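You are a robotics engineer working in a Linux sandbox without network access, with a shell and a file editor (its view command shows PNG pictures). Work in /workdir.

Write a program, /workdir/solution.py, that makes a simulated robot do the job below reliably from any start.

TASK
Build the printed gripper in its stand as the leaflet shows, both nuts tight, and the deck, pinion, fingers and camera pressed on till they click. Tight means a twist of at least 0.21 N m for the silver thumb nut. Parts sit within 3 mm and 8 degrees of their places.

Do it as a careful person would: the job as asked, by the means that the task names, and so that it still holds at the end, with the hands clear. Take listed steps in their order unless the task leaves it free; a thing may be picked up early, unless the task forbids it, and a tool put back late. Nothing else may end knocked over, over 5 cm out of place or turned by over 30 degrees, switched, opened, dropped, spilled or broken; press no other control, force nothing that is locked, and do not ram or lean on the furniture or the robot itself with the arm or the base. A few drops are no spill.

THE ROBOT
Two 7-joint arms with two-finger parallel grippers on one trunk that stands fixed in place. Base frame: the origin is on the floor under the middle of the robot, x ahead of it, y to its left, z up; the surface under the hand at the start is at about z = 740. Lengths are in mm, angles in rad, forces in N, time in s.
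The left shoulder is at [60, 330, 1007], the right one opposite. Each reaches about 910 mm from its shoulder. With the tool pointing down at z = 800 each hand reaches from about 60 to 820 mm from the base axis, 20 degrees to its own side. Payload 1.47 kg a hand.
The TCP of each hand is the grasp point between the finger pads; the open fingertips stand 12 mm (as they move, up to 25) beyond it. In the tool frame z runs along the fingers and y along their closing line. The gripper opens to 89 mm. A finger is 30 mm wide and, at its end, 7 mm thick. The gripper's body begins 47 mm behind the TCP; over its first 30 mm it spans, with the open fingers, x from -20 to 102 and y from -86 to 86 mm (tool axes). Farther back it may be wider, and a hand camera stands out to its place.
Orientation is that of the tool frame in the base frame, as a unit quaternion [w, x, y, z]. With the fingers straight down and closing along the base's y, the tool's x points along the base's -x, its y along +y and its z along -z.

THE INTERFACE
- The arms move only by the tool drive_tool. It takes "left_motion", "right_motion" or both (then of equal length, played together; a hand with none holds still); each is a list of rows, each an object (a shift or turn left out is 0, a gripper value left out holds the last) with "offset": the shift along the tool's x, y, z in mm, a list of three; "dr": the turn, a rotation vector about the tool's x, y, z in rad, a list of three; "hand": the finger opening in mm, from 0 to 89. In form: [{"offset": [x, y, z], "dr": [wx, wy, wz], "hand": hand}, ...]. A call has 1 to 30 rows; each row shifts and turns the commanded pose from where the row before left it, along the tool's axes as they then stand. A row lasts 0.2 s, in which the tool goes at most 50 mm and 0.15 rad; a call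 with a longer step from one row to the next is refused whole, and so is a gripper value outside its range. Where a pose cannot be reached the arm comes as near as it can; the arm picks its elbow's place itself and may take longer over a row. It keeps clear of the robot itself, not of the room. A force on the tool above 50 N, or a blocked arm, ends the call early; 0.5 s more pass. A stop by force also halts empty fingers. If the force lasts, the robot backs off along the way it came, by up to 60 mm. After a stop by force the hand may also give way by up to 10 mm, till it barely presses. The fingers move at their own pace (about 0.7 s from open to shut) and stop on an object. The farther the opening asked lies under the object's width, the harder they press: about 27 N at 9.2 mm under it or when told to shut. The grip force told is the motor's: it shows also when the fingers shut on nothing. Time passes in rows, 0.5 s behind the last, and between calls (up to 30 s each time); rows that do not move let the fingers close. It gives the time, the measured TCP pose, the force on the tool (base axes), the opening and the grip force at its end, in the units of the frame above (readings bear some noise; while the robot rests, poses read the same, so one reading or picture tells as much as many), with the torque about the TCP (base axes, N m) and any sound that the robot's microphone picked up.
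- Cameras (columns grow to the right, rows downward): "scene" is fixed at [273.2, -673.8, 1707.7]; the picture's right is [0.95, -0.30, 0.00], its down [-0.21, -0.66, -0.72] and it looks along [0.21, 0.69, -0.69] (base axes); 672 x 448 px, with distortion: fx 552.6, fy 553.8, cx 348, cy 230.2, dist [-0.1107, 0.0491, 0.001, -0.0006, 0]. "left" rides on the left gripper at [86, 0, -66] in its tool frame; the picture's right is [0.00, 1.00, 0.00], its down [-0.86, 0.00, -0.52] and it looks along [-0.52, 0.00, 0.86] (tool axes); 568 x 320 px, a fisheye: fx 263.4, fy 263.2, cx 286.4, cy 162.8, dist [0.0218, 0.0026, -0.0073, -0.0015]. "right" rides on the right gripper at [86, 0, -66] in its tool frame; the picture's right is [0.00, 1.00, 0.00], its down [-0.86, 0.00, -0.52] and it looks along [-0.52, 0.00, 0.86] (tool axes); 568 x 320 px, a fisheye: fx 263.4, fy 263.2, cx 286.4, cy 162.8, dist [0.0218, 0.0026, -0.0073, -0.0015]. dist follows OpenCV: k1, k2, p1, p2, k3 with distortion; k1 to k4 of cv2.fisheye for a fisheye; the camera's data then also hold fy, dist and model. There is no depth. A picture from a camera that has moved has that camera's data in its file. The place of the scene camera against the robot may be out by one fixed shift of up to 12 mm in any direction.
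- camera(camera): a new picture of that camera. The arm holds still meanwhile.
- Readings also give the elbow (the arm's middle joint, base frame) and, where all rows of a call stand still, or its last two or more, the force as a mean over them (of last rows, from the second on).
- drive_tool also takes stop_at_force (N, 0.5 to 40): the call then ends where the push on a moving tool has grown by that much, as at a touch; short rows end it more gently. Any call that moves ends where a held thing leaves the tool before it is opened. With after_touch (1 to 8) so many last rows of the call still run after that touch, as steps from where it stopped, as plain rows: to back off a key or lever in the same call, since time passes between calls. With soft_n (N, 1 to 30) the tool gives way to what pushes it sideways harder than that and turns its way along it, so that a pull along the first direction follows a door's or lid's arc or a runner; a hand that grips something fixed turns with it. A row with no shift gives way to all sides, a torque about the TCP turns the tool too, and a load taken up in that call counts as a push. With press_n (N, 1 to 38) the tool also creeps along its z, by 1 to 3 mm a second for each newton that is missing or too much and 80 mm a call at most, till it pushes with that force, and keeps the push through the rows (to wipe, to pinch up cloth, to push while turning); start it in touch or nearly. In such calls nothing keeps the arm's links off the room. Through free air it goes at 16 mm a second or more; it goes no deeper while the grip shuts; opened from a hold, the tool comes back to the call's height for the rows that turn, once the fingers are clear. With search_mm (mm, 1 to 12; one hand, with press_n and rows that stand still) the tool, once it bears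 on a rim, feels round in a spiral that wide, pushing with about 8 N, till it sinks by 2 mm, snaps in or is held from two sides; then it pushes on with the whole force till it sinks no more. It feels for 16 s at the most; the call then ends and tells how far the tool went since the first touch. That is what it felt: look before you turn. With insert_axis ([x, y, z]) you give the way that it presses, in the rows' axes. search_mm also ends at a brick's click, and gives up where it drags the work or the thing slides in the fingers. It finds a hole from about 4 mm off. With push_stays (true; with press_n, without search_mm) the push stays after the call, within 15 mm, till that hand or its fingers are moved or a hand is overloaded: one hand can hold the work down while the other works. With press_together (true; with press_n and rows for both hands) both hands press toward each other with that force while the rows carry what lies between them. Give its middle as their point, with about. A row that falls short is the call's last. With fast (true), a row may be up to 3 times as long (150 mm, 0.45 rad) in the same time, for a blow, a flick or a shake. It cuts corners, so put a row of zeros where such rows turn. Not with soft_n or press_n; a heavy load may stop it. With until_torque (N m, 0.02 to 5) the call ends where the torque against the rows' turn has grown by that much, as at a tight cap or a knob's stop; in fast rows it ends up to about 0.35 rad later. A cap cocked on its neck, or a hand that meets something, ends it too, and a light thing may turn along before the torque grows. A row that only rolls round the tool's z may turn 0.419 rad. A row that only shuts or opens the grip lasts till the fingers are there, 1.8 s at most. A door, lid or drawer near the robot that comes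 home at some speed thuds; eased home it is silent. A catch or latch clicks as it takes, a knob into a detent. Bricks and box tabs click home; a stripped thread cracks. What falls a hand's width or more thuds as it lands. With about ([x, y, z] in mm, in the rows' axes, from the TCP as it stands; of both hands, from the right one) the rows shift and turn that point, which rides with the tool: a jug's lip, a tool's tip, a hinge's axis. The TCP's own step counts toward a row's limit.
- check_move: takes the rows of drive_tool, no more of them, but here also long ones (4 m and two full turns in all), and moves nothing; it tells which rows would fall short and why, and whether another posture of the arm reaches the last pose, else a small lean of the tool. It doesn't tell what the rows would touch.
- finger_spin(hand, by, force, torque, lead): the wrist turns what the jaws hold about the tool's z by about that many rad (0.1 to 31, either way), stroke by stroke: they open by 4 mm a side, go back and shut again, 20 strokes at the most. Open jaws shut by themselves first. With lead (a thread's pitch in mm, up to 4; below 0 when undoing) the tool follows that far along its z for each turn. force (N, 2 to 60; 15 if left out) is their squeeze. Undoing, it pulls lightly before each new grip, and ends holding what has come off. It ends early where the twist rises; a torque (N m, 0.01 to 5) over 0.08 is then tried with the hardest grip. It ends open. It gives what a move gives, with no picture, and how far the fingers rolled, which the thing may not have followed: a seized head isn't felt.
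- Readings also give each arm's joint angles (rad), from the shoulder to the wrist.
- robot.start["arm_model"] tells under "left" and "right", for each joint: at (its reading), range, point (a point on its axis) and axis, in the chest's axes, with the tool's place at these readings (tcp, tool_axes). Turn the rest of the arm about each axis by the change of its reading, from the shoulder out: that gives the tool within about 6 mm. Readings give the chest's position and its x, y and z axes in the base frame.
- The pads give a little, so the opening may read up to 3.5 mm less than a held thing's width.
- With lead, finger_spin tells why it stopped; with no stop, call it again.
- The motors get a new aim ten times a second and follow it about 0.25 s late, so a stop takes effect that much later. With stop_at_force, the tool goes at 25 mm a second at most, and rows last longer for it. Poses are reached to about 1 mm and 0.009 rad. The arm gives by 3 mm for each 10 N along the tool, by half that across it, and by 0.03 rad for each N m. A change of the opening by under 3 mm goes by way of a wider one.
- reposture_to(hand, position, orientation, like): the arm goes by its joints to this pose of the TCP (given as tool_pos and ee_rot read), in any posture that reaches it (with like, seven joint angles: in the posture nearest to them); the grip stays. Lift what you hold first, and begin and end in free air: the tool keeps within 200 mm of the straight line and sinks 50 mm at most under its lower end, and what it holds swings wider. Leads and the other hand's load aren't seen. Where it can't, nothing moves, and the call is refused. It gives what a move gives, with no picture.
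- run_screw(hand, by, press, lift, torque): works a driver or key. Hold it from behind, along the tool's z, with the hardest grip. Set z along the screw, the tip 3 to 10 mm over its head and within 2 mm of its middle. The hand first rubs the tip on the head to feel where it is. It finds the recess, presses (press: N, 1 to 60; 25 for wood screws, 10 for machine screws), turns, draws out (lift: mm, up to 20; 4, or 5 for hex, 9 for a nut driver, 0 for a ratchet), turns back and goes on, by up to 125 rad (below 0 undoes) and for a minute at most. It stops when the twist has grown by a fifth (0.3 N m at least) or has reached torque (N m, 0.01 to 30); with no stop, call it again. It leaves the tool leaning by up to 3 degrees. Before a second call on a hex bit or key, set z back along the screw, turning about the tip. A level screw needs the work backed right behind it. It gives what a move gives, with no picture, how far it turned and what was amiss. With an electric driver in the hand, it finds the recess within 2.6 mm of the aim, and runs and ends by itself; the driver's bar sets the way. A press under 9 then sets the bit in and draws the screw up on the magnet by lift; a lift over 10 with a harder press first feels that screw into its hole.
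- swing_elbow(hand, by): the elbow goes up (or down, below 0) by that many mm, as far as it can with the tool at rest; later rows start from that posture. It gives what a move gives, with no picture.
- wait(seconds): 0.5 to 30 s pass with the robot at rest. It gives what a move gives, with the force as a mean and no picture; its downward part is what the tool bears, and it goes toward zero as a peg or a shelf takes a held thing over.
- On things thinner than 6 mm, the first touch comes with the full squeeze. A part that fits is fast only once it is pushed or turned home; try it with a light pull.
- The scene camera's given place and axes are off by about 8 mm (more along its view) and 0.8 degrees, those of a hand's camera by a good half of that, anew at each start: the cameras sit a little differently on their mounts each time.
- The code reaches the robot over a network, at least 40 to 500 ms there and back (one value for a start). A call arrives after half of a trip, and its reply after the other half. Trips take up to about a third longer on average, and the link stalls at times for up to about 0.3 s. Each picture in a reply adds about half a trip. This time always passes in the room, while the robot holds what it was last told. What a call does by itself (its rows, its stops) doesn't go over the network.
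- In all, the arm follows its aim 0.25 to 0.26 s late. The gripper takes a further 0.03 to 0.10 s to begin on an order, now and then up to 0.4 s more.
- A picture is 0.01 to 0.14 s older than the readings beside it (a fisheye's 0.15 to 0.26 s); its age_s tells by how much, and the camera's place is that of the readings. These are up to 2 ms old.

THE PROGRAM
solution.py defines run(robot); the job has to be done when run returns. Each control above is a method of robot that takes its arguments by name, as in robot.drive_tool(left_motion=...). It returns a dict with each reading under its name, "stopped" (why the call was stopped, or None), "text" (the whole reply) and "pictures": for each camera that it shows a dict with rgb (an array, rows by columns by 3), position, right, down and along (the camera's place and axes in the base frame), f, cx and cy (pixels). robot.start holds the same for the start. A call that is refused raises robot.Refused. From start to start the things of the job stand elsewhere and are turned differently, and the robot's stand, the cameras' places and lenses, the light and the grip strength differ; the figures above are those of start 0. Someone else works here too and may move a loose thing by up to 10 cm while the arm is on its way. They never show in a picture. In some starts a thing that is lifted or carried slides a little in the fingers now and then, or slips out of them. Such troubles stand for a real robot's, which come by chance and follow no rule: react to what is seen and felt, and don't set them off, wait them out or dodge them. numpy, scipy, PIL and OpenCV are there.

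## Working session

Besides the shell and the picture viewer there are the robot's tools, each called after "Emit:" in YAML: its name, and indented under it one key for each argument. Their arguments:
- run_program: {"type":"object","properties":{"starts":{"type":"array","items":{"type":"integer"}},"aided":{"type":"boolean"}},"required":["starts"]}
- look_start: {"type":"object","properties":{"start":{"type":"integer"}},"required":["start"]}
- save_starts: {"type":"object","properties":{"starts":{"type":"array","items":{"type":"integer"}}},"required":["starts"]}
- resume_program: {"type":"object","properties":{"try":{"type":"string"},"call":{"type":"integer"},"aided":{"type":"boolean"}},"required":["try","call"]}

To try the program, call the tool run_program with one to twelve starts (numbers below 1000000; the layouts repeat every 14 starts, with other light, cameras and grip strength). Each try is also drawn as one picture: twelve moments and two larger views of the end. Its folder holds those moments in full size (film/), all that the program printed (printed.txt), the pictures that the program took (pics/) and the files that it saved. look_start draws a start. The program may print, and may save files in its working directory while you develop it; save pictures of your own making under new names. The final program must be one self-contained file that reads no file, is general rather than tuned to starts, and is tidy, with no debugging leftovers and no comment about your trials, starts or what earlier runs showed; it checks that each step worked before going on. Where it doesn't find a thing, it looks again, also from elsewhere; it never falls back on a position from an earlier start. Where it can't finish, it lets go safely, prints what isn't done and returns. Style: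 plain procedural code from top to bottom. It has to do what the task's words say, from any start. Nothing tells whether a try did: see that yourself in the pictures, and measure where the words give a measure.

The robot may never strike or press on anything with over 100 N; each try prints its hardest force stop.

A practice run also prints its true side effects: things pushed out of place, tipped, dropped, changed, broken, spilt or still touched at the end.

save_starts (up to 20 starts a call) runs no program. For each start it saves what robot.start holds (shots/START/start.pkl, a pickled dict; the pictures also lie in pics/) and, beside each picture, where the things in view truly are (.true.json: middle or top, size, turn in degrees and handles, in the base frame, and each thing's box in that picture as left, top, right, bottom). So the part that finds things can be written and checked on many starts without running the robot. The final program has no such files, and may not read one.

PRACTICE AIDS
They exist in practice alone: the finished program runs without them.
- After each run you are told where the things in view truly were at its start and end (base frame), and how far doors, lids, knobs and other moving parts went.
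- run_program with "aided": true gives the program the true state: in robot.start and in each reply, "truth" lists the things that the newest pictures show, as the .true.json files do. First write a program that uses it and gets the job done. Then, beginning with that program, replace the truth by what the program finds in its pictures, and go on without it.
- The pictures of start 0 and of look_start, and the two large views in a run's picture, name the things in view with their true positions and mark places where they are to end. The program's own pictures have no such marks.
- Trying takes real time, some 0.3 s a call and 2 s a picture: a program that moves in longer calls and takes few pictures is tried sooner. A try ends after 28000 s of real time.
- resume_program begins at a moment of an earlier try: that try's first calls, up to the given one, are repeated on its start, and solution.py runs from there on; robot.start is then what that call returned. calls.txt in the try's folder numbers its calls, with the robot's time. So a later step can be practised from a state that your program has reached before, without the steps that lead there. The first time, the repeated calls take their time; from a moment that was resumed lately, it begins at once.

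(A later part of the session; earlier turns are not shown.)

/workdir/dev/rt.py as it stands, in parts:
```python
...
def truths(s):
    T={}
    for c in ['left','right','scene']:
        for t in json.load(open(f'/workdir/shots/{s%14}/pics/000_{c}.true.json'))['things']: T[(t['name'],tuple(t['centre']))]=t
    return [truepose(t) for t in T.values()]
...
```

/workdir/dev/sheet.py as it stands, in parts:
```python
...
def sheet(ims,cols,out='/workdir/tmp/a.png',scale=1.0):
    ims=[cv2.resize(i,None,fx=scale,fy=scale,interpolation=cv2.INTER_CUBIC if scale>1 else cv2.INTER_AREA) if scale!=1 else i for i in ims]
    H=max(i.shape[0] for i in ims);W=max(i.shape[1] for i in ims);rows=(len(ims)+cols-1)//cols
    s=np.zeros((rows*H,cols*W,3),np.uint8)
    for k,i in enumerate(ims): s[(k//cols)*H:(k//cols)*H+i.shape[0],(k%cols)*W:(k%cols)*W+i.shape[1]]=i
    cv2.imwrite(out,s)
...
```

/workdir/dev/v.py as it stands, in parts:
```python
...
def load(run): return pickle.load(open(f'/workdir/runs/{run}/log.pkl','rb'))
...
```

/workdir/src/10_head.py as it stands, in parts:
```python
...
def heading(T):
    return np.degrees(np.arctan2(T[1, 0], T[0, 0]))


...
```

```bash
cd /workdir; cat dev/rt.py dev/arm.py dev/xlib.py dev/e3.py dev/c2.py dev/sheet.py; ls runs/003_start2 runs/004_start2 pics; cat shots/0/pics/000_scene.true.json | head -c 3500
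```

```text
"""dev: load the run-time code with stubs, and logged pictures as views"""
import glob,pickle,json,os
os.environ['OMP_NUM_THREADS']='1'
for _f in sorted(glob.glob('/workdir/src/[0-9]*.py')): exec(compile(open(_f).read(),_f,'exec'))
from sheet import sheet
np.set_printoptions(precision=2,suppress=True,linewidth=170)
def reset(): W.clear(); W.update(mount={},camera_error={h:np.eye(4) for h in HANDS},table=740.,wood={})
def setread(h,p,R,w):
    q=Rotation.from_matrix(R).as_quat(); W.setdefault('read',{}).update({h+'_tool_pos':p,h+'_ee_rot':[q[3],*q[:3]],h+'_grip_width':w})
if 'tool_pose' not in globals():
    def tool_pose(h):
        q=W['read'][h+'_ee_rot']; T=shift(*W['read'][h+'_tool_pos']); T[:3,:3]=Rotation.from_quat([*q[1:],q[0]]).as_matrix(); return T
    def opening_of(h): return W['read'][h+'_grip_width']
def logview(d):
    h=d['hand']; setread(h,*d['poses'][h],d['w'][h]); v=as_view(h,d); v['tag']=d['tag']; return v
def startviews(s):
    st=pickle.load(open(f'/workdir/shots/{s}/start.pkl','rb')); W['read']=st
    return [dict(as_view(h,st['pictures'][h]),tag='start_'+h) for h in HANDS]
def loadlog(run): return [logview(d) for d in pickle.load(open(f'/workdir/runs/{run}/log.pkl','rb')) if d['hand']!='scene']
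FLAT=shift(0,20,6.5)@turn(x=90)
def truepose(t):
    k=t['name'].split()[-1]; s=SHAPES[k]; R=turn(z=t['yaw'])@(turn(x=90) if t['tilt']==90 else np.eye(4))
    T=shift(*t['centre'])@R@shift(*-s['middle']); 
    if k not in('cover','mast'): T[2,3]+=740-apply(T,s['corners'])[:,2].min()
    return k,T
def truths(s):
    T={}
    for c in ['left','right','scene']:
        for t in json.load(open(f'/workdir/shots/{s%14}/pics/000_{c}.true.json'))['things']: T[(t['name'],tuple(t['centre']))]=t
    return [truepose(t) for t in T.values()]
def draw(view,things,out=None,gamma=.7,others=(),pad=16):
    o=view['rgb'][:,:,::-1]; U=[pixels(view,apply(inv(camera_pose(view))@T,visible_edges(k,T,view,others)[0])) for k,T in things]
    A=np.vstack(U) if U else np.zeros((0,2))
    if out and len(A): c=(A.min(0)+A.max(0))/2;k=out/(np.ptp(A,axis=0).max()+pad);size=(out,out)
    else: c=np.array([284,160]);k=1.5;size=(852,480)
    M=np.array([[-k,0,size[0]/2+k*c[0]],[0,-k,size[1]/2+k*c[1]]])
    o=(255*(np.clip(cv2.warpAffine(o,M,size,flags=cv2.INTER_CUBIC),0,255)/255)**gamma).astype(np.uint8)
    for u in A@M[:,:2].T+M[:,2]: cv2.circle(o,tuple(np.round(u*8).astype(int)),6,(0,255,0),-1,cv2.LINE_AA,3)
    cv2.putText(o,view.get('tag',''),(3,14),0,0.45,(0,255,255),1); return o
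import numpy as np
from scipy.spatial.transform import Rotation as Rot
def rotm(a,t):
    K=np.array([[0,-a[2],a[1]],[a[2],0,-a[0]],[-a[1],a[0],0]]); return np.eye(3)+np.sin(t)*K+(1-np.cos(t))*K@K
def fk(m,q,chest=np.array([0,0,1007.])):
    R=np.eye(3);t=np.zeros(3);P=[];A=[]
    for i in range(7):
        a=np.array(m['axis'][i]);a/=np.linalg.norm(a);p=np.array(m['point'][i])
        P.append(R@p+t+chest);A.append(R@a)
        Ri=rotm(a,q[i]-m['at'][i]); t=R@(p-Ri@p)+t; R=R@Ri
    return R@np.array(m['tcp'])+t+chest,R@np.array(m['tool_axes']).T,np.array(P),np.array(A)
def ik(m,p,R,q0,it=100):
    q=np.array(q0,float);lo,hi=np.array(m['range']).T
    for _ in range(it):
        x,Rx,P,A=fk(m,q)
        e=np.r_[p-x,300*Rot.from_matrix(R@Rx.T).as_rotvec()]
        if np.linalg.norm(e)<0.05: break
        J=np.r_[np.cross(A,x-P).T,300*A.T]
        dq=J.T@np.linalg.solve(J@J.T+100*np.eye(6),e)
        q=np.clip(q+dq*min(1,0.3/np.abs(dq).max()),lo,hi)
    return q,np.linalg.norm(e)
import numpy as np, cv2, time, pickle
from scipy.spatial.transform import Rotation as Rot
S={}
def upd(r):
    S['r']=r; return r
def pose(h):
    r=S['r']; q=r[h+'_ee_rot']
    return np.array(r[h+'_tool_pos'],float), Rot.from_quat([q[1],q[2],q[3],q[0]]).as_matrix()
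DOWN=np.diag([-1.,1,-1])
def Rz(a): return Rot.from_euler('z',a,degrees=True).as_matrix()
def Ry(a): return Rot.from_euler('y',a,degrees=True).as_matrix()
def Rx(a): return Rot.from_euler('x',a,degrees=True).as_matrix()
def rows_to(p0,R0,p1,R1,step=45,turn=0.14,grip=None):
    rv=Rot.from_matrix(R0.T@R1).as_rotvec()
    n=int(max(1,np.ceil(np.linalg.norm(p1-p0)/step),np.ceil(np.linalg.norm(rv)/turn)))
    rows=[];R=R0;d=Rot.from_rotvec(rv/n).as_matrix()
    for i in range(n):
        row={'offset':[float(v) for v in R.T@(p1-p0)/n],'dr':[float(v) for v in rv/n]}
        if grip is not None: row['hand']=grip
        rows.append(row); R=R@d
    return rows
def move(h,p=None,R=None,grip=None,step=45,**kw):
    p0,R0=pose(h)
    p=p0 if p is None else np.array(p,float); R=R0 if R is None else R
    rows=rows_to(p0,R0,p,R,step=step,grip=grip)
    for i in range(0,len(rows),30):
        r=upd(S['robot'].drive_tool(**{h+'_motion':rows[i:i+30]},**kw))
        if r['stopped']: print('STOP',r['stopped']); break
    p1,R1=pose(h)
    print(h,'t',r['time_s'],'at',p1,'err',np.round(p1-p,1),np.round(np.degrees(Rot.from_matrix(R1@R.T).as_rotvec()),2),'F',r[h+'_force'],'w',r[h+'_grip_width'],'q',np.round(r[h+'_joint angles'],2))
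    return r
def snap(h):
    r=S['robot'].camera(camera=h); return r['pictures'][h]
CAM=np.array([86.,0,-66]); ALONG=np.array([-0.5162,0,0.8565])
def look(h,target,dist,R,**kw):
    c=np.array(target,float)-dist*(R@ALONG)
    move(h,c-R@CAM,R,**kw)
    return snap(h)
SH={'left':np.array([60,330.]),'right':np.array([60,-330.])}
def wrap(a): return (a+180)%360-180
def azim(h,p): return np.degrees(np.arctan2(p[1]-SH[h][1],p[0]-SH[h][0]))
def yaw_of(h,p,R):
    # twist of the tool about the vertical, unwrapped to the wrist's range
    q=Rot.from_matrix(R@DOWN.T).as_quat(); psi=np.degrees(2*np.arctan2(q[2],q[3]))
    az=azim(h,p); return wrap(psi-az-180)+az+180
def path_rows(h,p0,R0,p1,R1,step=45,turn=0.14,grip=None):
    y0,y1=yaw_of(h,p0,R0),yaw_of(h,p1,R1)
    l0=Rot.from_matrix(R0@(Rz(y0)@DOWN).T).as_rotvec(); l1=Rot.from_matrix(R1@(Rz(y1)@DOWN).T).as_rotvec()
    n=int(max(1,np.ceil(np.linalg.norm(p1-p0)/step),np.ceil((np.radians(abs(y1-y0))+np.linalg.norm(l1-l0))/turn)))
    rows=[];R=R0
    for i in range(1,n+1):
        t=i/n; Rn=Rot.from_rotvec(l0+(l1-l0)*t).as_matrix()@Rz(y0+(y1-y0)*t)@DOWN
        row={'offset':[float(v) for v in R.T@(p1-p0)/n],'dr':[float(v) for v in Rot.from_matrix(R.T@Rn).as_rotvec()]}
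        if grip is not None: row['hand']=grip
        rows.append(row);R=Rn
    return rows
def via(h,pts,grip=None,quiet=False,**kw):
    p0,R0=pose(h);rows=[]
    for p,R in pts:
        p=np.array(p,float);rows+=path_rows(h,p0,R0,p,R,grip=grip);p0,R0=p,R
    for i in range(0,len(rows),30):
        r=upd(S['robot'].drive_tool(**{h+'_motion':rows[i:i+30]},**kw))
        if r['stopped']: print('STOP',r['stopped']); break
    p1,R1=pose(h)
    if not quiet or np.linalg.norm(p1-p0)>4: print(h,'t',r['time_s'],'at',p1,'err',np.round(p1-p0,1),np.round(np.degrees(Rot.from_matrix(R1@R0.T).as_rotvec()),2),'q',np.round(r[h+'_joint angles'],2))
    return r
def quat(R):
    q=Rot.from_matrix(R).as_quat(); return [float(q[3]),float(q[0]),float(q[1]),float(q[2])]
def canon(h,p,R):
    az=np.radians(azim(h,p)); s=-1 if h=='left' else 1
    phi=np.radians(yaw_of(h,p,R)-180)-az
    return ik(S['robot'].start['arm_model'][h],np.array(p,float),R,[s*az,0.5,0,1.5,0,1.1,-s*phi])
def repost(h,p,R):
    q,e=canon(h,p,R)
    r=upd(S['robot'].reposture_to(hand=h,position=[float(v) for v in p],orientation=quat(R),like=[float(v) for v in q]))
    print('repost',h,r['time_s'],pose(h)[0],np.round(q,2),np.round(r[h+'_joint angles'],2),r['stopped'])
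LOG=[]
def shot(h,tag,cam=None):
    p=snap(cam or h); d=dict(p); d['tag']=tag; d['hand']=cam or h
    d['poses']={k:pose(k) for k in ('left','right')}; d['w']={k:S['r'][k+'_grip_width'] for k in ('left','right')}; d['q']=S['r'][h+'_joint angles']
    LOG.append(d); return p
def dump(name='log.pkl'):
    pickle.dump(LOG,open(name,'wb'))
def truth():
    return S['robot'].start['truth']
def rp(h,p,R,say=False):
    q,e=canon(h,p,R)
    if e>0.5: print('unreach',h,np.round(p)); return False
    t0=S['r']['time_s']
    try: r=upd(S['robot'].reposture_to(hand=h,position=[float(v) for v in p],orientation=quat(R),like=[float(v) for v in q]))
    except S['robot'].Refused as ex: print('refused',ex); return False
    a=np.array(r[h+'_tool_pos'])
    r=upd(S['robot'].wait(seconds=0.5)); b=np.array(r[h+'_tool_pos'])
    F.write(f"{h} dt {r['time_s']-t0:.1f} {np.round(a-p,1)} {np.round(b-p,1)} dq {np.abs(q-r[h+'_joint angles']).max():.2f} {r['stopped']}\n")
    return True
def view(h,c,d,yaw,pitch,tag):
    R=Rz(yaw)@Ry(pitch)@DOWN
    if rp(h,np.array(c,float)-d*(R@ALONG)-R@CAM,R): shot(h,tag)
def run(robot):
    global F
    F=open('moves.txt','w')
    S['robot']=robot; upd(robot.start)
    key=round(robot.start['left_tool_pos'][0])
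    st={492:(605,233),415:(585,110),460:(612,190),359:(640,165)}[key]
    rp('right',np.array([400,-400,1000.]),Rz(180)@DOWN)
    view('left',(600,330,740),380,180,20,'survey_0')
    view('left',(450,280,740),380,90,20,'survey_1')
    view('left',(600,60,740),380,150,20,'survey_2')
    c=(st[0],st[1],750)
    for k,(yaw,pitch) in enumerate([(45,0),(90,0),(90,25),(135,0),(180,0),(180,25),(225,0),(270,0),(270,25),(315,0),(300,-20),(60,-20)]):
        view('left',c,175,yaw,pitch,f'stand_{k}')
    shot('left','stand_again')
    if key==492:
        R=Rz(90)@DOWN
        rp('left',np.array([450,50,950.]),R)
        for w in (89,60,40,20,10,0):
            upd(robot.drive_tool(left_motion=[{'hand':w}])); shot('left',f'fingers_{w}')
        rp('right',np.array([450,-170,1040.]),Rz(90)@Ry(-59)@DOWN); 
        for w in (0,20,50,89):
            upd(robot.drive_tool(left_motion=[{'hand':w}])); shot('right',f'hand_{w}')
        rp('left',np.array([450,50,950.]),Rz(180)@DOWN); shot('right','hand_side')
        rp('right',np.array([450,-270,1120.]),Rz(90)@Ry(-59)@DOWN); shot('right','hand_side_far')
        rp('left',np.array([450,50,950.]),Rz(90)@DOWN); shot('right','hand_far')
        rp('right',np.array([400,-400,1000.]),Rz(180)@DOWN)
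    rp('left',np.array([400,330,1000.]),Rz(180)@DOWN)
    view('right',(620,-100,740),380,200,20,'survey_3')
    view('right',(450,-50,740),380,270,20,'survey_4')
    for k,(yaw,pitch) in enumerate([(90,0),(90,-20),(135,-10),(180,15),(225,25),(270,20),(340,-15)]):
        view('right',c,175,yaw,pitch,f'stand_r{k}')
    dump()
from rt import *
import time,sys
ims=[]
for s in (0,2,6,13):
    reset(); TT=truths(s); V=[v for v in loadlog(f'004_start{s}') if v['tag'].startswith('survey')]
    wood,seen=colour_map('wood',V,0); ims.append(cv2.resize(np.dstack([wood,wood,np.minimum(seen/2,1)])[::-1,::-1]*255,None,fx=1.7,fy=1.7).astype(np.uint8))
    if s in (2,6): continue
    G=table_grid(); allowed=(G[...,0]<850)&(G[...,1]<(560 if s==13 else 470))&(G[...,1]>-260)
    for k in list(COUNTS)+['stand','block']:
        t0=time.time(); F=candidates(k,V,allowed,COUNTS.get(k,1)+(2 if k in TINTS else 4)); o=[]
        for sc,T in sorted(F,key=lambda f:-f[0]):
            kk,U=min(TT,key=lambda t:apart(t[1],T))
            o.append(f'{sc:.2f}'+(f'[{apart(U,T):.1f}mm {wrap(heading(T)-heading(U),max(1,PERIODS.get(k,360))):.0f}d z{T[2,3]-U[2,3]:.0f}]' if kk==k and apart(U,T)<30 else f'({kk if apart(U,T)<30 else T[:2,3].round()})'))
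        print(s,k,f'{time.time()-t0:.1f}s',' '.join(o))
sheet(ims,4)
import sys,cv2,numpy as np
def sheet(ims,cols,out='/workdir/tmp/a.png',scale=1.0):
    ims=[cv2.resize(i,None,fx=scale,fy=scale,interpolation=cv2.INTER_CUBIC if scale>1 else cv2.INTER_AREA) if scale!=1 else i for i in ims]
    H=max(i.shape[0] for i in ims);W=max(i.shape[1] for i in ims);rows=(len(ims)+cols-1)//cols
    s=np.zeros((rows*H,cols*W,3),np.uint8)
    for k,i in enumerate(ims): s[(k//cols)*H:(k//cols)*H+i.shape[0],(k%cols)*W:(k%cols)*W+i.shape[1]]=i
    cv2.imwrite(out,s)
if __name__=='__main__':
    cols=int(sys.argv[1]);scale=float(sys.argv[2]);ims=[]
    for f in sys.argv[3:]:
        i=cv2.imread(f); cv2.putText(i,f.split('/')[-1][:-4],(3,12),0,0.45,(0,255,255),1); ims.append(i)
    sheet(ims,cols,scale=scale)
pics:

runs/003_start2:
calls.txt
film
film.png
log.pkl
pics
printed.txt
solution.py

runs/004_start2:
calls.txt
film
film.png
log.pkl
moves.txt
pics
printed.txt
solution.py
{"time_s": 0.0, "things": [{"name": "motor case", "centre": [453.0, 391.0, 764.0], "size": [56.0, 44.0, 48.0], "yaw": 92.0, "tilt": 0, "foot_top_z": [740.0, 787.0]}, {"name": "stepper motor", "centre": [681.0, 48.0, 770.0], "size": [35.0, 35.0, 60.0], "yaw": -40.0, "tilt": 0, "foot_top_z": [740.0, 800.0], "box": [410, 284, 429, 309]}, {"name": "deck cover", "centre": [756.0, 124.0, 756.0], "size": [168.0, 54.0, 5.0], "yaw": -88.0, "tilt": 0, "foot_top_z": [754.0, 759.0], "box": [411, 242, 461, 295]}, {"name": "camera mast", "centre": [767.0, -107.0, 773.0], "size": [12.0, 12.0, 59.0], "yaw": -78.0, "tilt": 0, "foot_top_z": [744.0, 803.0], "box": [481, 326, 492, 346]}, {"name": "driver board", "centre": [509.0, -21.0, 746.0], "size": [36.0, 13.0, 40.0], "yaw": -180.0, "tilt": 90, "foot_top_z": [740.0, 753.0], "box":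 [346, 334, 368, 353]}, {"name": "toothed rack", "centre": [559.0, 35.0, 759.0], "size": [54.0, 13.0, 38.0], "yaw": 11.0, "tilt": 0, "foot_top_z": [740.0, 778.0], "box": [358, 302, 382, 326]}, {"name": "rubber tip", "centre": [431.0, 187.0, 752.0], "size": [17.0, 23.0, 25.0], "yaw": 28.0, "tilt": 0, "foot_top_z": [740.0, 765.0], "box": [291, 273, 303, 288]}, {"name": "toothed rack", "centre": [485.0, 84.0, 759.0], "size": [54.0, 13.0, 38.0], "yaw": 2.0, "tilt": 0, "foot_top_z": [740.0, 778.0], "box": [320, 301, 344, 316]}, {"name": "rubber tip", "centre": [502.0, 270.0, 752.0], "size": [17.0, 23.0, 25.0], "yaw": -103.0, "tilt": 0, "foot_top_z": [740.0, 765.0], "box": [312, 244, 321, 257]}, {"name": "slide deck", "centre": [708.0, 379.0, 755.0], "size": [168.0, 91.0, 30.0], "yaw": -84.0, "tilt": 0, "foot_top_z": [740.0, 770.0], "box": [363, 185, 403, 231]}, {"name": "pinion", "centre": [429.0, 294.0, 751.0], "size": [28.0, 28.0, 21.0], "yaw": 73.0, "tilt": 0, "foot_top_z": [740.0, 761.0]}, {"name": "wrist camera", "centre": [424.0, 98.0, 753.0], "size": [26.0, 26.0, 26.0], "yaw": -171.0, "tilt": 0, "foot_top_z": [740.0, 766.0], "box": [298, 303, 310, 317]}, {"name": "gripper finger", "centre": [569.0, 297.0, 769.0], "size": [26.0, 35.0, 58.0], "yaw": -104.0, "tilt": 0, "foot_top_z": [740.0, 798.0]}, {"name": "silver thumb nut", "centre": [567.0, -14.0, 751.0], "size": [28.0, 27.0, 23.0], "yaw": 158.0, "tilt": 0, "foot_top_z": [740.0, 763.0], "box": [376, 325, 389, 339]}, {"name": "gripper finger", "centre": [408.0, -95.0, 769.0], "size": [26.0, 35.0, 58.0], "yaw": -45.0, "tilt": 0, "foot_top_z": [740.0, 798.0], "box": [310, 369, 331, 396]}, {"name": "silver thumb nut", "centre": [683.0, 112.0, 751.0], "size": [28.0, 27.0, 23.0], "yaw": -18.0, "tilt": 0, "foot_top_z": [740.0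, 763.0], "box": [403, 271, 415, 285]}]}
```

View /workdir/start0/pics/000_scene.png

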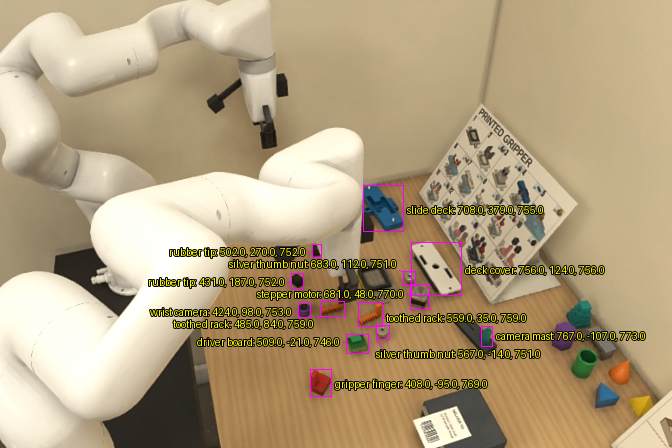

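```bash
cd /workdir; ls tmp | head -50; ls runs/002_start0/pics runs/003_start2/pics; cat > tmp/l.py <<'E'
import pickle
for r in ('003_start2',):
    print([ (i,d['tag']) for i,d in enumerate(pickle.load(open(f'/workdir/runs/{r}/log.pkl','rb')))])
E
python3 tmp/l.py
```

```text
a.png
b.png
runs/002_start0/pics:
000_left.json
000_left.png
000_right.json
000_right.png
000_scene.json
000_scene.png
003_left.json
003_left.png
004_left.json
004_left.png
007_left.json
007_left.png
009_left.json
009_left.png
011_left.json
011_left.png
013_left.json
013_left.png
015_left.json
015_left.png
018_left.json
018_left.png
020_left.json
020_left.png
022_left.json
022_left.png
024_left.json
024_left.png
027_left.json
027_left.png
029_left.json
029_left.png
031_left.json
031_left.png
033_left.json
033_left.png
035_left.json
035_left.png
038_left.json
038_left.png

runs/003_start2/pics:
000_left.json
000_left.png
000_right.json
000_right.png
000_scene.json
000_scene.png
016_left.json
016_left.png
018_left.json
018_left.png
021_left.json
021_left.png
023_left.json
023_left.png
026_left.json
026_left.png
028_left.json
028_left.png
031_left.json
031_left.png
033_left.json
033_left.png
036_left.json
036_left.png
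038_left.json
038_left.png
041_left.json
041_left.png
043_left.json
043_left.png
046_left.json
046_left.png
048_left.json
048_left.png
051_left.json
051_left.png
054_left.json
054_left.png
056_left.json
056_left.png
059_left.json
059_left.png
061_left.json
061_left.png
064_left.json
064_left.png
066_left.json
066_left.png
069_left.json
069_left.png
071_left.json
071_left.png
074_left.json
074_left.png
076_left.json
076_left.png
078_left.json
078_left.png
081_left.json
081_left.png
083_left.json
083_left.png
086_left.json
086_left.png
088_left.json
088_left.png
090_left.json
090_left.png
093_left.json
093_left.png
096_left.json
096_left.png
098_left.json
098_left.png
100_left.json
100_left.png
103_left.json
103_left.png
105_left.json
105_left.png
108_left.json
108_left.png
110_left.json
110_left.png
112_left.json
112_left.png
115_left.json
115_left.png
117_left.json
117_left.png
119_left.json
119_left.png
122_left.json
122_left.png
124_left.json
124_left.png
126_left.json
126_left.png
129_left.json
129_left.png
131_left.json
131_left.png
133_left.json
133_left.png
135_left.json
135_left.png
138_left.json
138_left.png
140_left.json
140_left.png
142_left.json
142_left.png
144_left.json
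144_left.png
147_left.json
147_left.png
149_left.json
149_left.png
151_left.json
151_left.png
153_left.json
153_left.png
156_left.json
156_left.png
158_left.json
158_left.png
160_left.json
160_left.png
162_left.json
162_left.png
165_left.json
165_left.png
167_left.json
167_left.png
169_left.json
169_left.png
171_left.json
171_left.png
173_left.json
173_left.png
176_left.json
176_left.png
178_left.json
178_left.png
180_left.json
180_left.png
182_left.json
182_left.png
184_left.json
184_left.png
187_left.json
187_left.png
189_left.json
189_left.png
191_left.json
191_left.png
193_left.json
193_left.png
195_left.json
195_left.png
198_left.json
198_left.png
200_left.json
200_left.png
202_left.json
202_left.png
204_left.json
204_left.png
206_left.json
206_left.png
208_left.json
208_left.png
211_left.json
211_left.png
213_left.json
213_left.png
215_left.json
215_left.png
217_left.json
217_left.png
219_left.json
219_left.png
222_left.json
222_left.png
224_left.json
224_left.png
226_left.json
226_left.png
228_left.json
228_left.png
230_left.json
230_left.png
232_left.json
232_left.png
235_left.json
235_left.png
237_left.json
237_left.png
239_left.json
239_left.png
241_left.json
241_left.png
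243_left.json
243_left.png
245_left.json
245_left.png
248_left.json
248_left.png
250_left.json
250_left.png
251_scene.json
251_scene.png
[(0, 'stand_3_-30'), (1, 'stand_3_0'), (2, 'stand_2_31'), (3, 'stand_2_0'), (4, 'stand_1_-30'), (5, 'stand_1_0'), (6, 'stand_0_-30'), (7, 'case_2_0'), (8, 'case_2_-30'), (9, 'case_3_0'), (10, 'case_3_-30'), (11, 'case_0_31'), (12, 'case_0_0'), (13, 'case_0_-30'), (14, 'case_1_0'), (15, 'case_1_-30'), (16, 'rack_1_-30'), (17, 'rack_1_0'), (18, 'rack_0_-30'), (19, 'rack_0_31'), (20, 'rack_0_0'), (21, 'rack_3_-30'), (22, 'rack_3_0'), (23, 'rack_2_-30'), (24, 'rack_2_31'), (25, 'rack_2_0'), (26, 'motor_3_-30'), (27, 'deck_1_0'), (28, 'deck_1_-30'), (29, 'deck_2_0'), (30, 'deck_2_31'), (31, 'deck_3_0'), (32, 'deck_0_0'), (33, 'deck_0_-30'), (34, 'cover_0_-30'), (35, 'cover_0_0'), (36, 'cover_3_0'), (37, 'cover_2_31'), (38, 'cover_2_0'), (39, 'cover_1_-30'), (40, 'mast_1_0'), (41, 'mast_1_-30'), (42, 'mast_2_31'), (43, 'mast_2_0'), (44, 'mast_3_0'), (45, 'mast_0_0'), (46, 'mast_0_-30'), (47, 'camera_1_-30'), (48, 'camera_1_0'), (49, 'camera_0_31'), (50, 'camera_0_0'), (51, 'camera_3_0'), (52, 'camera_2_-30'), (53, 'camera_2_0'), (54, 'pinion_0_0'), (55, 'pinion_0_31'), (56, 'pinion_0_-30'), (57, 'pinion_1_0'), (58, 'pinion_1_-30'), (59, 'pinion_2_0'), (60, 'pinion_2_31'), (61, 'pinion_2_-30'), (62, 'pinion_3_0'), (63, 'pinion_3_-30'), (64, 'nut_2_-30'), (65, 'nut_2_31'), (66, 'nut_2_0'), (67, 'nut_1_-30'), (68, 'nut_1_0'), (69, 'nut_0_-30'), (70, 'nut_0_31'), (71, 'nut_0_0'), (72, 'nut_3_-30'), (73, 'nut_3_0'), (74, 'board_0_-30'), (75, 'board_1_0'), (76, 'board_1_-30'), (77, 'board_2_0'), (78, 'board_2_31'), (79, 'board_2_-30'), (80, 'board_3_0'), (81, 'board_3_-30'), (82, 'tip_1_-30'), (83, 'tip_1_0'), (84, 'tip_0_-30'), (85, 'tip_0_31'), (86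, 'tip_0_0'), (87, 'tip_3_-30'), (88, 'tip_3_0'), (89, 'tip_2_-30'), (90, 'tip_2_31'), (91, 'tip_2_0'), (92, 'finger_0_0'), (93, 'finger_0_31'), (94, 'finger_0_-30'), (95, 'finger_1_0'), (96, 'finger_1_-30'), (97, 'finger_2_0'), (98, 'finger_2_31'), (99, 'finger_2_-30'), (100, 'finger_3_0'), (101, 'finger_3_-30'), (102, 'scene')]
```

```bash
cd /workdir/dev; python3 sheet.py 4 0.7 ../runs/002_start0/pics/0{03,04,07,09,11,13,15,18,20,22,24,27,29,31,33,35}_left.png
```

```text
(no output)
```

View /workdir/tmp/a.png

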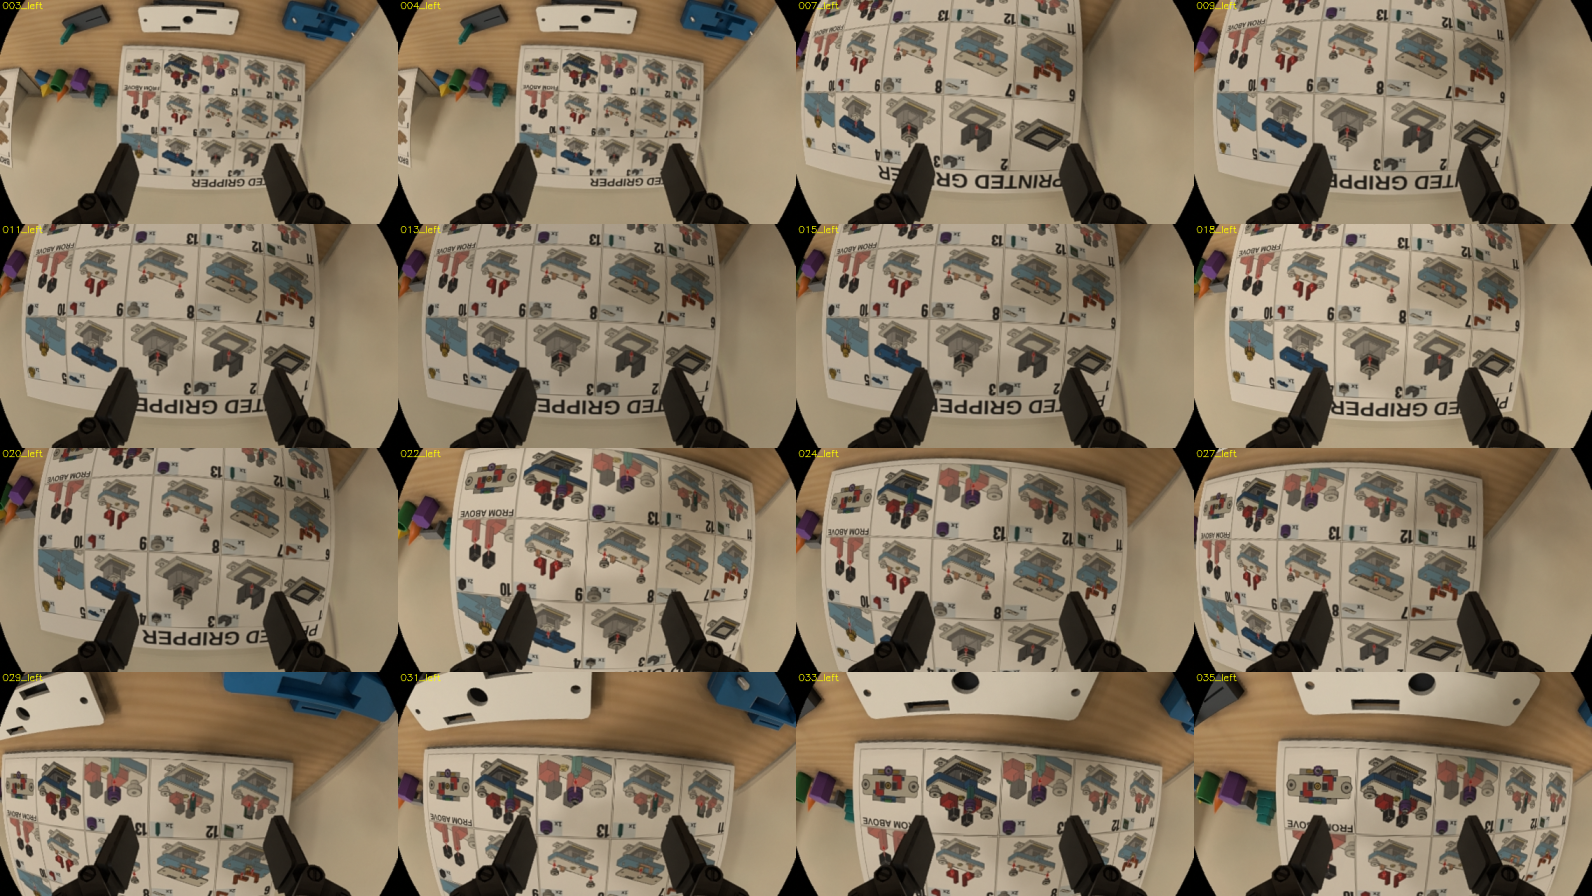

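```bash
cd /workdir/dev; cat > ../tmp/l.py <<'E'
import cv2,numpy as np,json,sys
sys.path.insert(0,'/workdir/dev')
from sheet import sheet
def rect(name,u,v,f,size=(780,560)):
    im=cv2.imread(f'/workdir/runs/002_start0/pics/{name}_left.png')
    K=np.array([[263.4,0,286.4],[0,263.2,162.8],[0,0,1]]);D=np.array([0.0218,0.0026,-0.0073,-0.0015])
    p=cv2.fisheye.undistortPoints(np.array([[[u,v]]],float),K,D)[0,0]
    Kn=np.array([[-f,0,size[0]/2+f*p[0]],[0,-f,size[1]/2+f*p[1]],[0,0,1]])
    m1,m2=cv2.fisheye.initUndistortRectifyMap(K,D,np.eye(3),Kn,size,cv2.CV_32FC1)
    o=cv2.remap(im,m1,m2,cv2.INTER_CUBIC); return np.clip(o*1.35,0,255).astype(np.uint8)
sheet([rect('035',175,160,1500),rect('035',280,170,1500),rect('033',340,160,1700),rect('022',460,140,1100)],2)
E
python3 ../tmp/l.py
```

```text
(no output)
```

View /workdir/tmp/a.png

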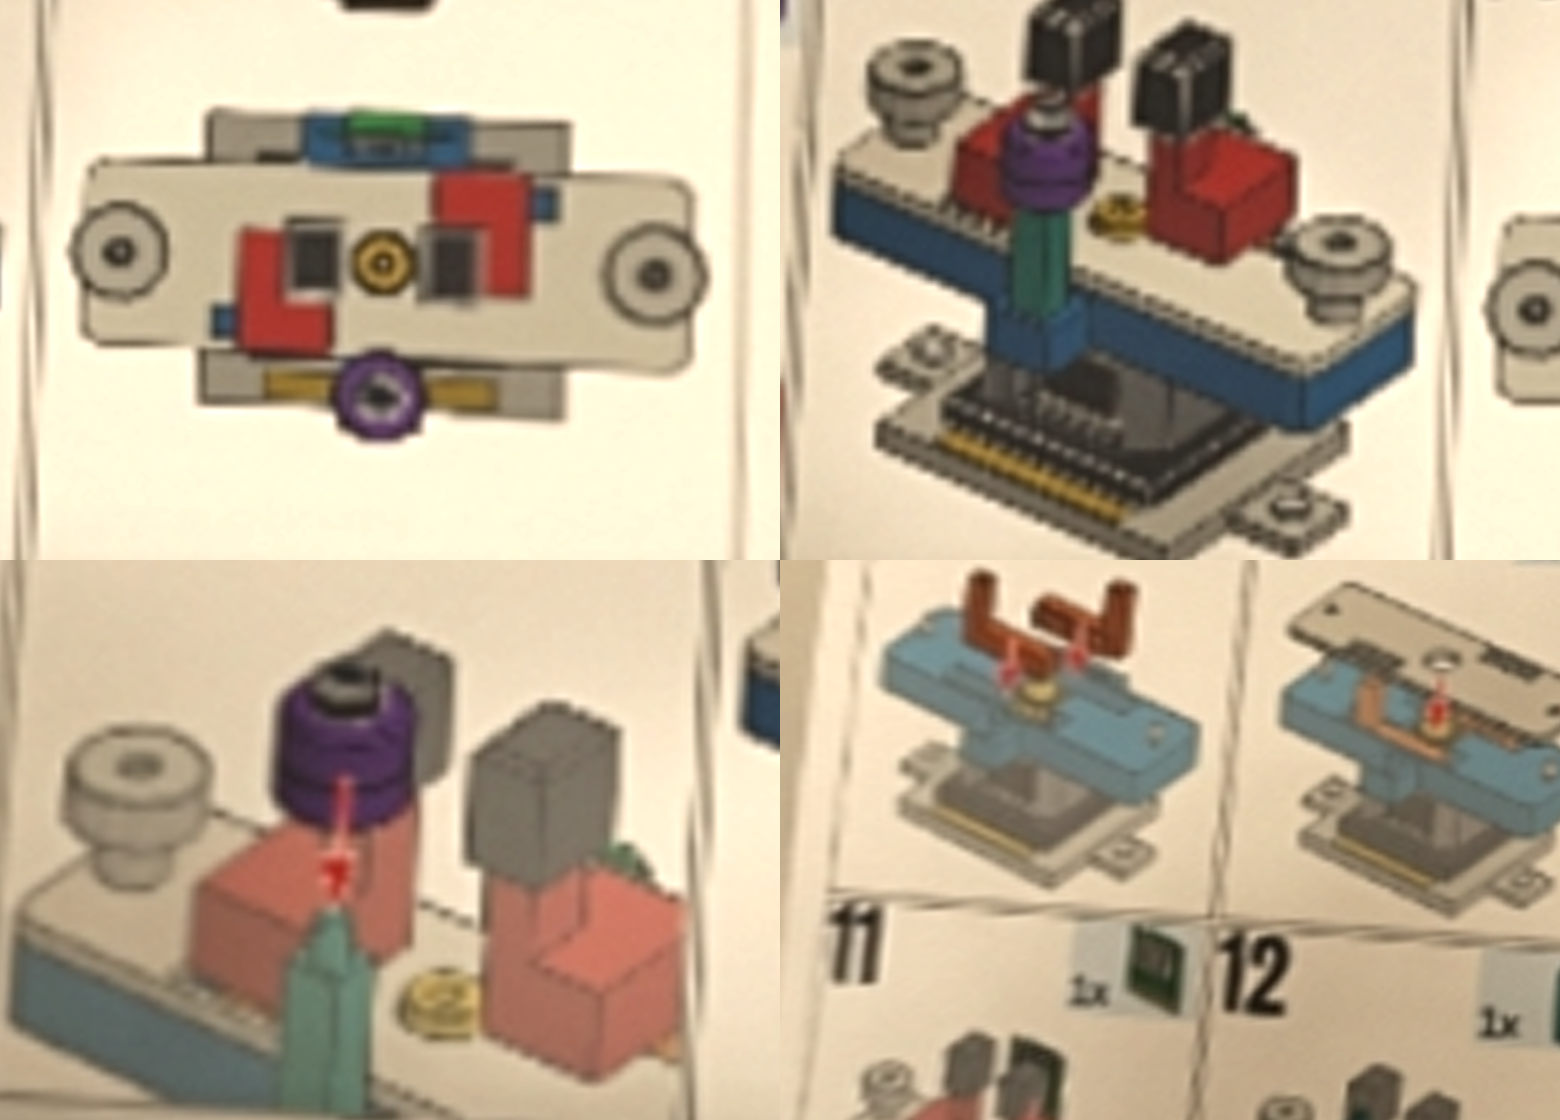

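```bash
cd /workdir/dev
cat > ../tmp/l.py <<'E'
import pickle,numpy as np
np.set_printoptions(precision=2,suppress=True,linewidth=170)
for s in range(14):
    st=pickle.load(open(f'/workdir/shots/{s}/start.pkl','rb'))
    print(s,st['left_tool_pos'],st['right_tool_pos'],np.array(st['left_joint angles']),np.array(st['right_joint angles']))
m=st['arm_model']['left']
for k in m: print(k,np.array(m[k]).tolist())
print(st['chest position'],st['chest axes'],st.keys())
E
python3 ../tmp/l.py; cat ../runs/004_start0/moves.txt | head -12; head -20 ../runs/004_start0/calls.txt | cut -c1-220
```

```text
0 [414.8, 336.2, 1074.5] [459.3, -55.2, 1008.7] [-1.04 -0.63  0.74  2.12  0.41  1.52  2.71] [ 0.54  0.03  0.07  1.89 -0.    1.23 -2.54]
1 [381.0, 262.9, 1086.8] [458.0, -64.9, 1029.4] [ 0.27 -0.51 -0.04  2.17 -0.02  1.48 -2.91] [-0.07 -0.    0.66  1.86 -0.    1.28 -2.55]
2 [492.5, 410.0, 1018.0] [389.8, -38.8, 1060.8] [-1.49 -0.36  1.15  2.02  0.35  1.29  2.68] [ 0.64 -0.14  0.08  1.92  0.01  1.36 -2.43]
3 [428.1, 175.7, 1054.2] [431.1, -168.3, 1064.5] [ 0.69 -0.28 -0.25  2.07 -0.07  1.34 -2.68] [ 1.48 -0.43 -0.87  2.01 -0.33  1.43 -2.44]
4 [386.9, 254.1, 1079.8] [445.0, -126.9, 1017.1] [ 0.35 -0.48 -0.1   2.17 -0.04  1.45 -2.87] [ 0.82 -0.15 -0.31  2.05 -0.05  1.23 -2.62]
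5 [435.4, 267.4, 1026.3] [452.3, -97.5, 1030.3] [ 0.47 -0.34 -0.26  2.2  -0.09  1.27 -2.89] [ 0.46 -0.08  0.07  1.94  0.01  1.27 -2.61]
6 [460.5, 270.2, 992.2] [455.1, -83.4, 1030.1] [-1.14 -0.58  1.07  2.18  0.52  1.3   2.85] [ 0.46 -0.04  0.09  1.91  0.    1.28 -2.59]
7 [462.3, 256.7, 997.2] [382.5, -84.1, 1069.7] [ 0.7  -0.25 -0.48  2.18 -0.12  1.18 -2.86] [ 0.79 -0.25 -0.12  2.01 -0.03  1.39 -2.46]
8 [398.3, 355.8, 1083.0] [387.6, -55.9, 1062.7] [-1.11 -0.7   0.7   2.13  0.43  1.57  2.62] [ 0.62 -0.18  0.07  1.96  0.01  1.36 -2.46]
9 [390.4, 248.7, 1057.1] [460.9, -42.1, 984.4] [ 0.36 -0.47 -0.1   2.23 -0.04  1.38 -2.85] [ 0.4   0.07  0.23  1.91 -0.02  1.16 -2.51]
10 [490.7, 412.1, 991.6] [490.9, -54.5, 987.3] [-1.46 -0.33  1.15  2.09  0.32  1.21  2.69] [ 0.67  0.13 -0.1   1.83  0.02  1.19 -2.58]
11 [401.9, 230.0, 1038.4] [444.4, -128.9, 990.8] [ 0.43 -0.42 -0.12  2.24 -0.05  1.32 -2.81] [ 0.73 -0.14 -0.23  2.12 -0.04  1.16 -2.63]
12 [393.2, 244.3, 1067.7] [457.1, -70.4, 983.5] [ 0.35 -0.46 -0.08  2.19 -0.04  1.41 -2.85] [ 0.48  0.01  0.1   1.99  0.    1.15 -2.56]
13 [359.2, 394.9, 1088.1] [390.4, -28.1, 1070.7] [-1.03 -0.72  0.54  2.2   0.35  1.59  2.54] [ 0.67 -0.11  0.07  1.86  0.01  1.39 -2.41]
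at [-1.03568, -0.72257, 0.54088, 2.20121, 0.34732, 1.5865, 2.53527]
range [[-3.05433, 3.05433], [-2.02458, 2.05949], [-3.05433, 3.05433], [-0.05236, 3.15905], [-3.05433, 3.05433], [-1.65806, 3.10669], [-3.05433, 3.05433]]
point [[60.0, 330.0, 0.0], [60.0, 330.0, 0.0], [-38.8, 163.3, 219.8], [1.7, 178.6, 249.6], [297.1, 351.5, 327.8], [297.1, 351.5, 327.8], [359.5, 394.8, 230.8]]
axis [[0.0, 0.0, -1.0], [-0.8602, 0.51, 0.0], [0.3373, 0.5688, -0.7501], [-0.5405, 0.7694, 0.3404], [-0.8214, -0.5701, -0.0157], [-0.5701, 0.8215, 0.0], [0.0001, 0.0, 1.0]]
slides [False, False, False, False, False, False, False]
tcp [359.5, 394.8, 81.0]
tool_axes [[-1.0, -0.0003, 0.0001], [-0.0003, 1.0, 0.0], [-0.0001, 0.0, -1.0]]
[0.1, 0.1, 1007.0] [[1.0, 0.0004, 0.0], [-0.0004, 1.0, 0.0], [0.0, 0.0, 1.0]] dict_keys(['stopped', 'text', 'time_s', 'left_tool_pos', 'left_ee_rot', 'left_force', 'left_moment', 'left_grip_width', 'left_finger_force', 'left_joint angles', 'left_elbow', 'right_tool_pos', 'right_ee_rot', 'right_force', 'right_moment', 'right_grip_width', 'right_finger_force', 'right_joint angles', 'right_elbow', 'chest position', 'chest axes', 'pictures', 'arm_model'])
right dt 4.5 [ 0.4 -0.6  0.2] [ 0.6 -0.2  0.1] dq 0.04 None
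left dt 4.8 [ 0.1 -0.4  0.1] [-0.2 -0.2 -0.3] dq 0.08 None
left dt 3.9 [-0.1 -0.1  0.2] [ 0.2 -0.   0.2] dq 0.06 None
left dt 3.9 [-0.2 -0.2  0. ] [-0.5  0.1  0.1] dq 0.01 None
left dt 4.0 [ 0.6  0.2 -0.5] [ 0.5  0.1 -0.2] dq 0.01 None
left dt 2.8 [-0.2 -0.2 -0.3] [-0.2 -0.1 -0.1] dq 0.02 None
left dt 2.7 [ 0.1 -0.4  0.5] [ 0.2 -0.3  0.3] dq 0.04 None
left dt 3.5 [-0.4 -0.1 -0.3] [-0.5  0.1 -0.4] dq 0.01 None
left dt 2.8 [-0.4  0.  -0.3] [-0.3 -0.2 -0.2] dq 0.01 None
left dt 2.7 [-0.8  0.   0.1] [-0.1  0.3  0.2] dq 0.02 None
left dt 2.7 [ 0.1  0.1 -0.3] [ 0.1  0.  -0.3] dq 0.02 None
left dt 2.9 [ 0.  -0.5 -0.3] [ 0.1 -0.4 -0.4] dq 0.02 None
1 3.4 s reposture_to
2 4.5 s wait
3 8.3 s reposture_to
4 9.3 s wait
5 9.4 s camera
6 12.2 s reposture_to
7 13.2 s wait
8 13.3 s camera
9 16.0 s reposture_to
10 17.1 s wait
11 17.1 s camera
12 20.0 s reposture_to
13 21.1 s wait
14 21.2 s camera
15 22.9 s reposture_to
16 23.9 s wait
17 24.0 s camera
18 25.5 s reposture_to
19 26.6 s wait
20 26.6 s camera
```

```bash
cd /workdir/dev; cat > ../tmp/l.py <<'E'
import sys; sys.path.insert(0,'/workdir/dev')
from rt import *
ims=[]
for s in range(14):
    TT=truths(s); P=np.array([T[:2,3] for k,T in TT])
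    print(s,len(TT),'y',P[:,1].min().round(),P[:,1].max().round(),'x',P[:,0].min().round(),P[:,0].max().round(),[(k,T[:2,3].round().astype(int).tolist(),int(heading(T))) for k,T in TT if k in('cover','deck','mast','block')])
for s in (3,11,1,9):
    ims+= [cv2.imread(f'/workdir/shots/{s}/pics/000_scene.png')[60:400,60:630],cv2.imread(f'/workdir/shots/{s}/pics/000_left.png')]
sheet(ims,2,scale=0.9)
E
python3 ../tmp/l.py
```

```text
0 16 y -107.0 391.0 x 408.0 767.0 [('cover', [756, 124], -88), ('mast', [767, -107], -78), ('deck', [711, 379], -84)]
1 16 y -228.0 408.0 x 447.0 748.0 [('cover', [748, 122], -96), ('mast', [695, -92], -76), ('deck', [713, 338], 45)]
2 16 y -85.0 533.0 x 330.0 832.0 [('cover', [747, 134], -91), ('mast', [662, 83], -81), ('deck', [736, 400], -38)]
3 16 y -239.0 385.0 x 396.0 782.0 [('cover', [782, 93], -90), ('mast', [761, -113], -112), ('deck', [736, 332], -112)]
4 16 y -175.0 417.0 x 420.0 777.0 [('cover', [753, 86], -93), ('mast', [662, -67], -83), ('deck', [599, 322], 68)]
5 16 y -132.0 412.0 x 397.0 797.0 [('cover', [789, 106], -95), ('mast', [797, -132], -81), ('deck', [748, 356], -78)]
6 16 y -163.0 369.0 x 361.0 779.0 [('cover', [779, 110], -89), ('mast', [680, -163], -70), ('deck', [755, 369], 113)]
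7 16 y -188.0 316.0 x 389.0 784.0 [('cover', [784, 88], -87), ('mast', [759, -163], -70), ('deck', [660, 316], 178)]
8 16 y -78.0 549.0 x 339.0 784.0 [('cover', [784, 215], -91), ('mast', [712, -78], -115), ('deck', [756, 410], -102)]
9 16 y -221.0 437.0 x 324.0 781.0 [('cover', [766, 209], -94), ('mast', [756, -121], -76), ('deck', [725, 437], 18)]
10 16 y -62.0 537.0 x 385.0 803.0 [('cover', [750, 199], -74), ('mast', [690, -62], -85), ('deck', [751, 430], -89)]
11 16 y -160.0 416.0 x 389.0 835.0 [('cover', [799, 101], -106), ('mast', [835, -140], -106), ('deck', [777, 296], 83)]
12 16 y -205.0 402.0 x 375.0 779.0 [('cover', [720, 97], -84), ('mast', [719, -101], -103), ('deck', [758, 377], -84)]
13 16 y -147.0 469.0 x 432.0 824.0 [('cover', [824, 70], -80), ('mast', [711, 33], -119), ('deck', [817, 404], -100)]
```

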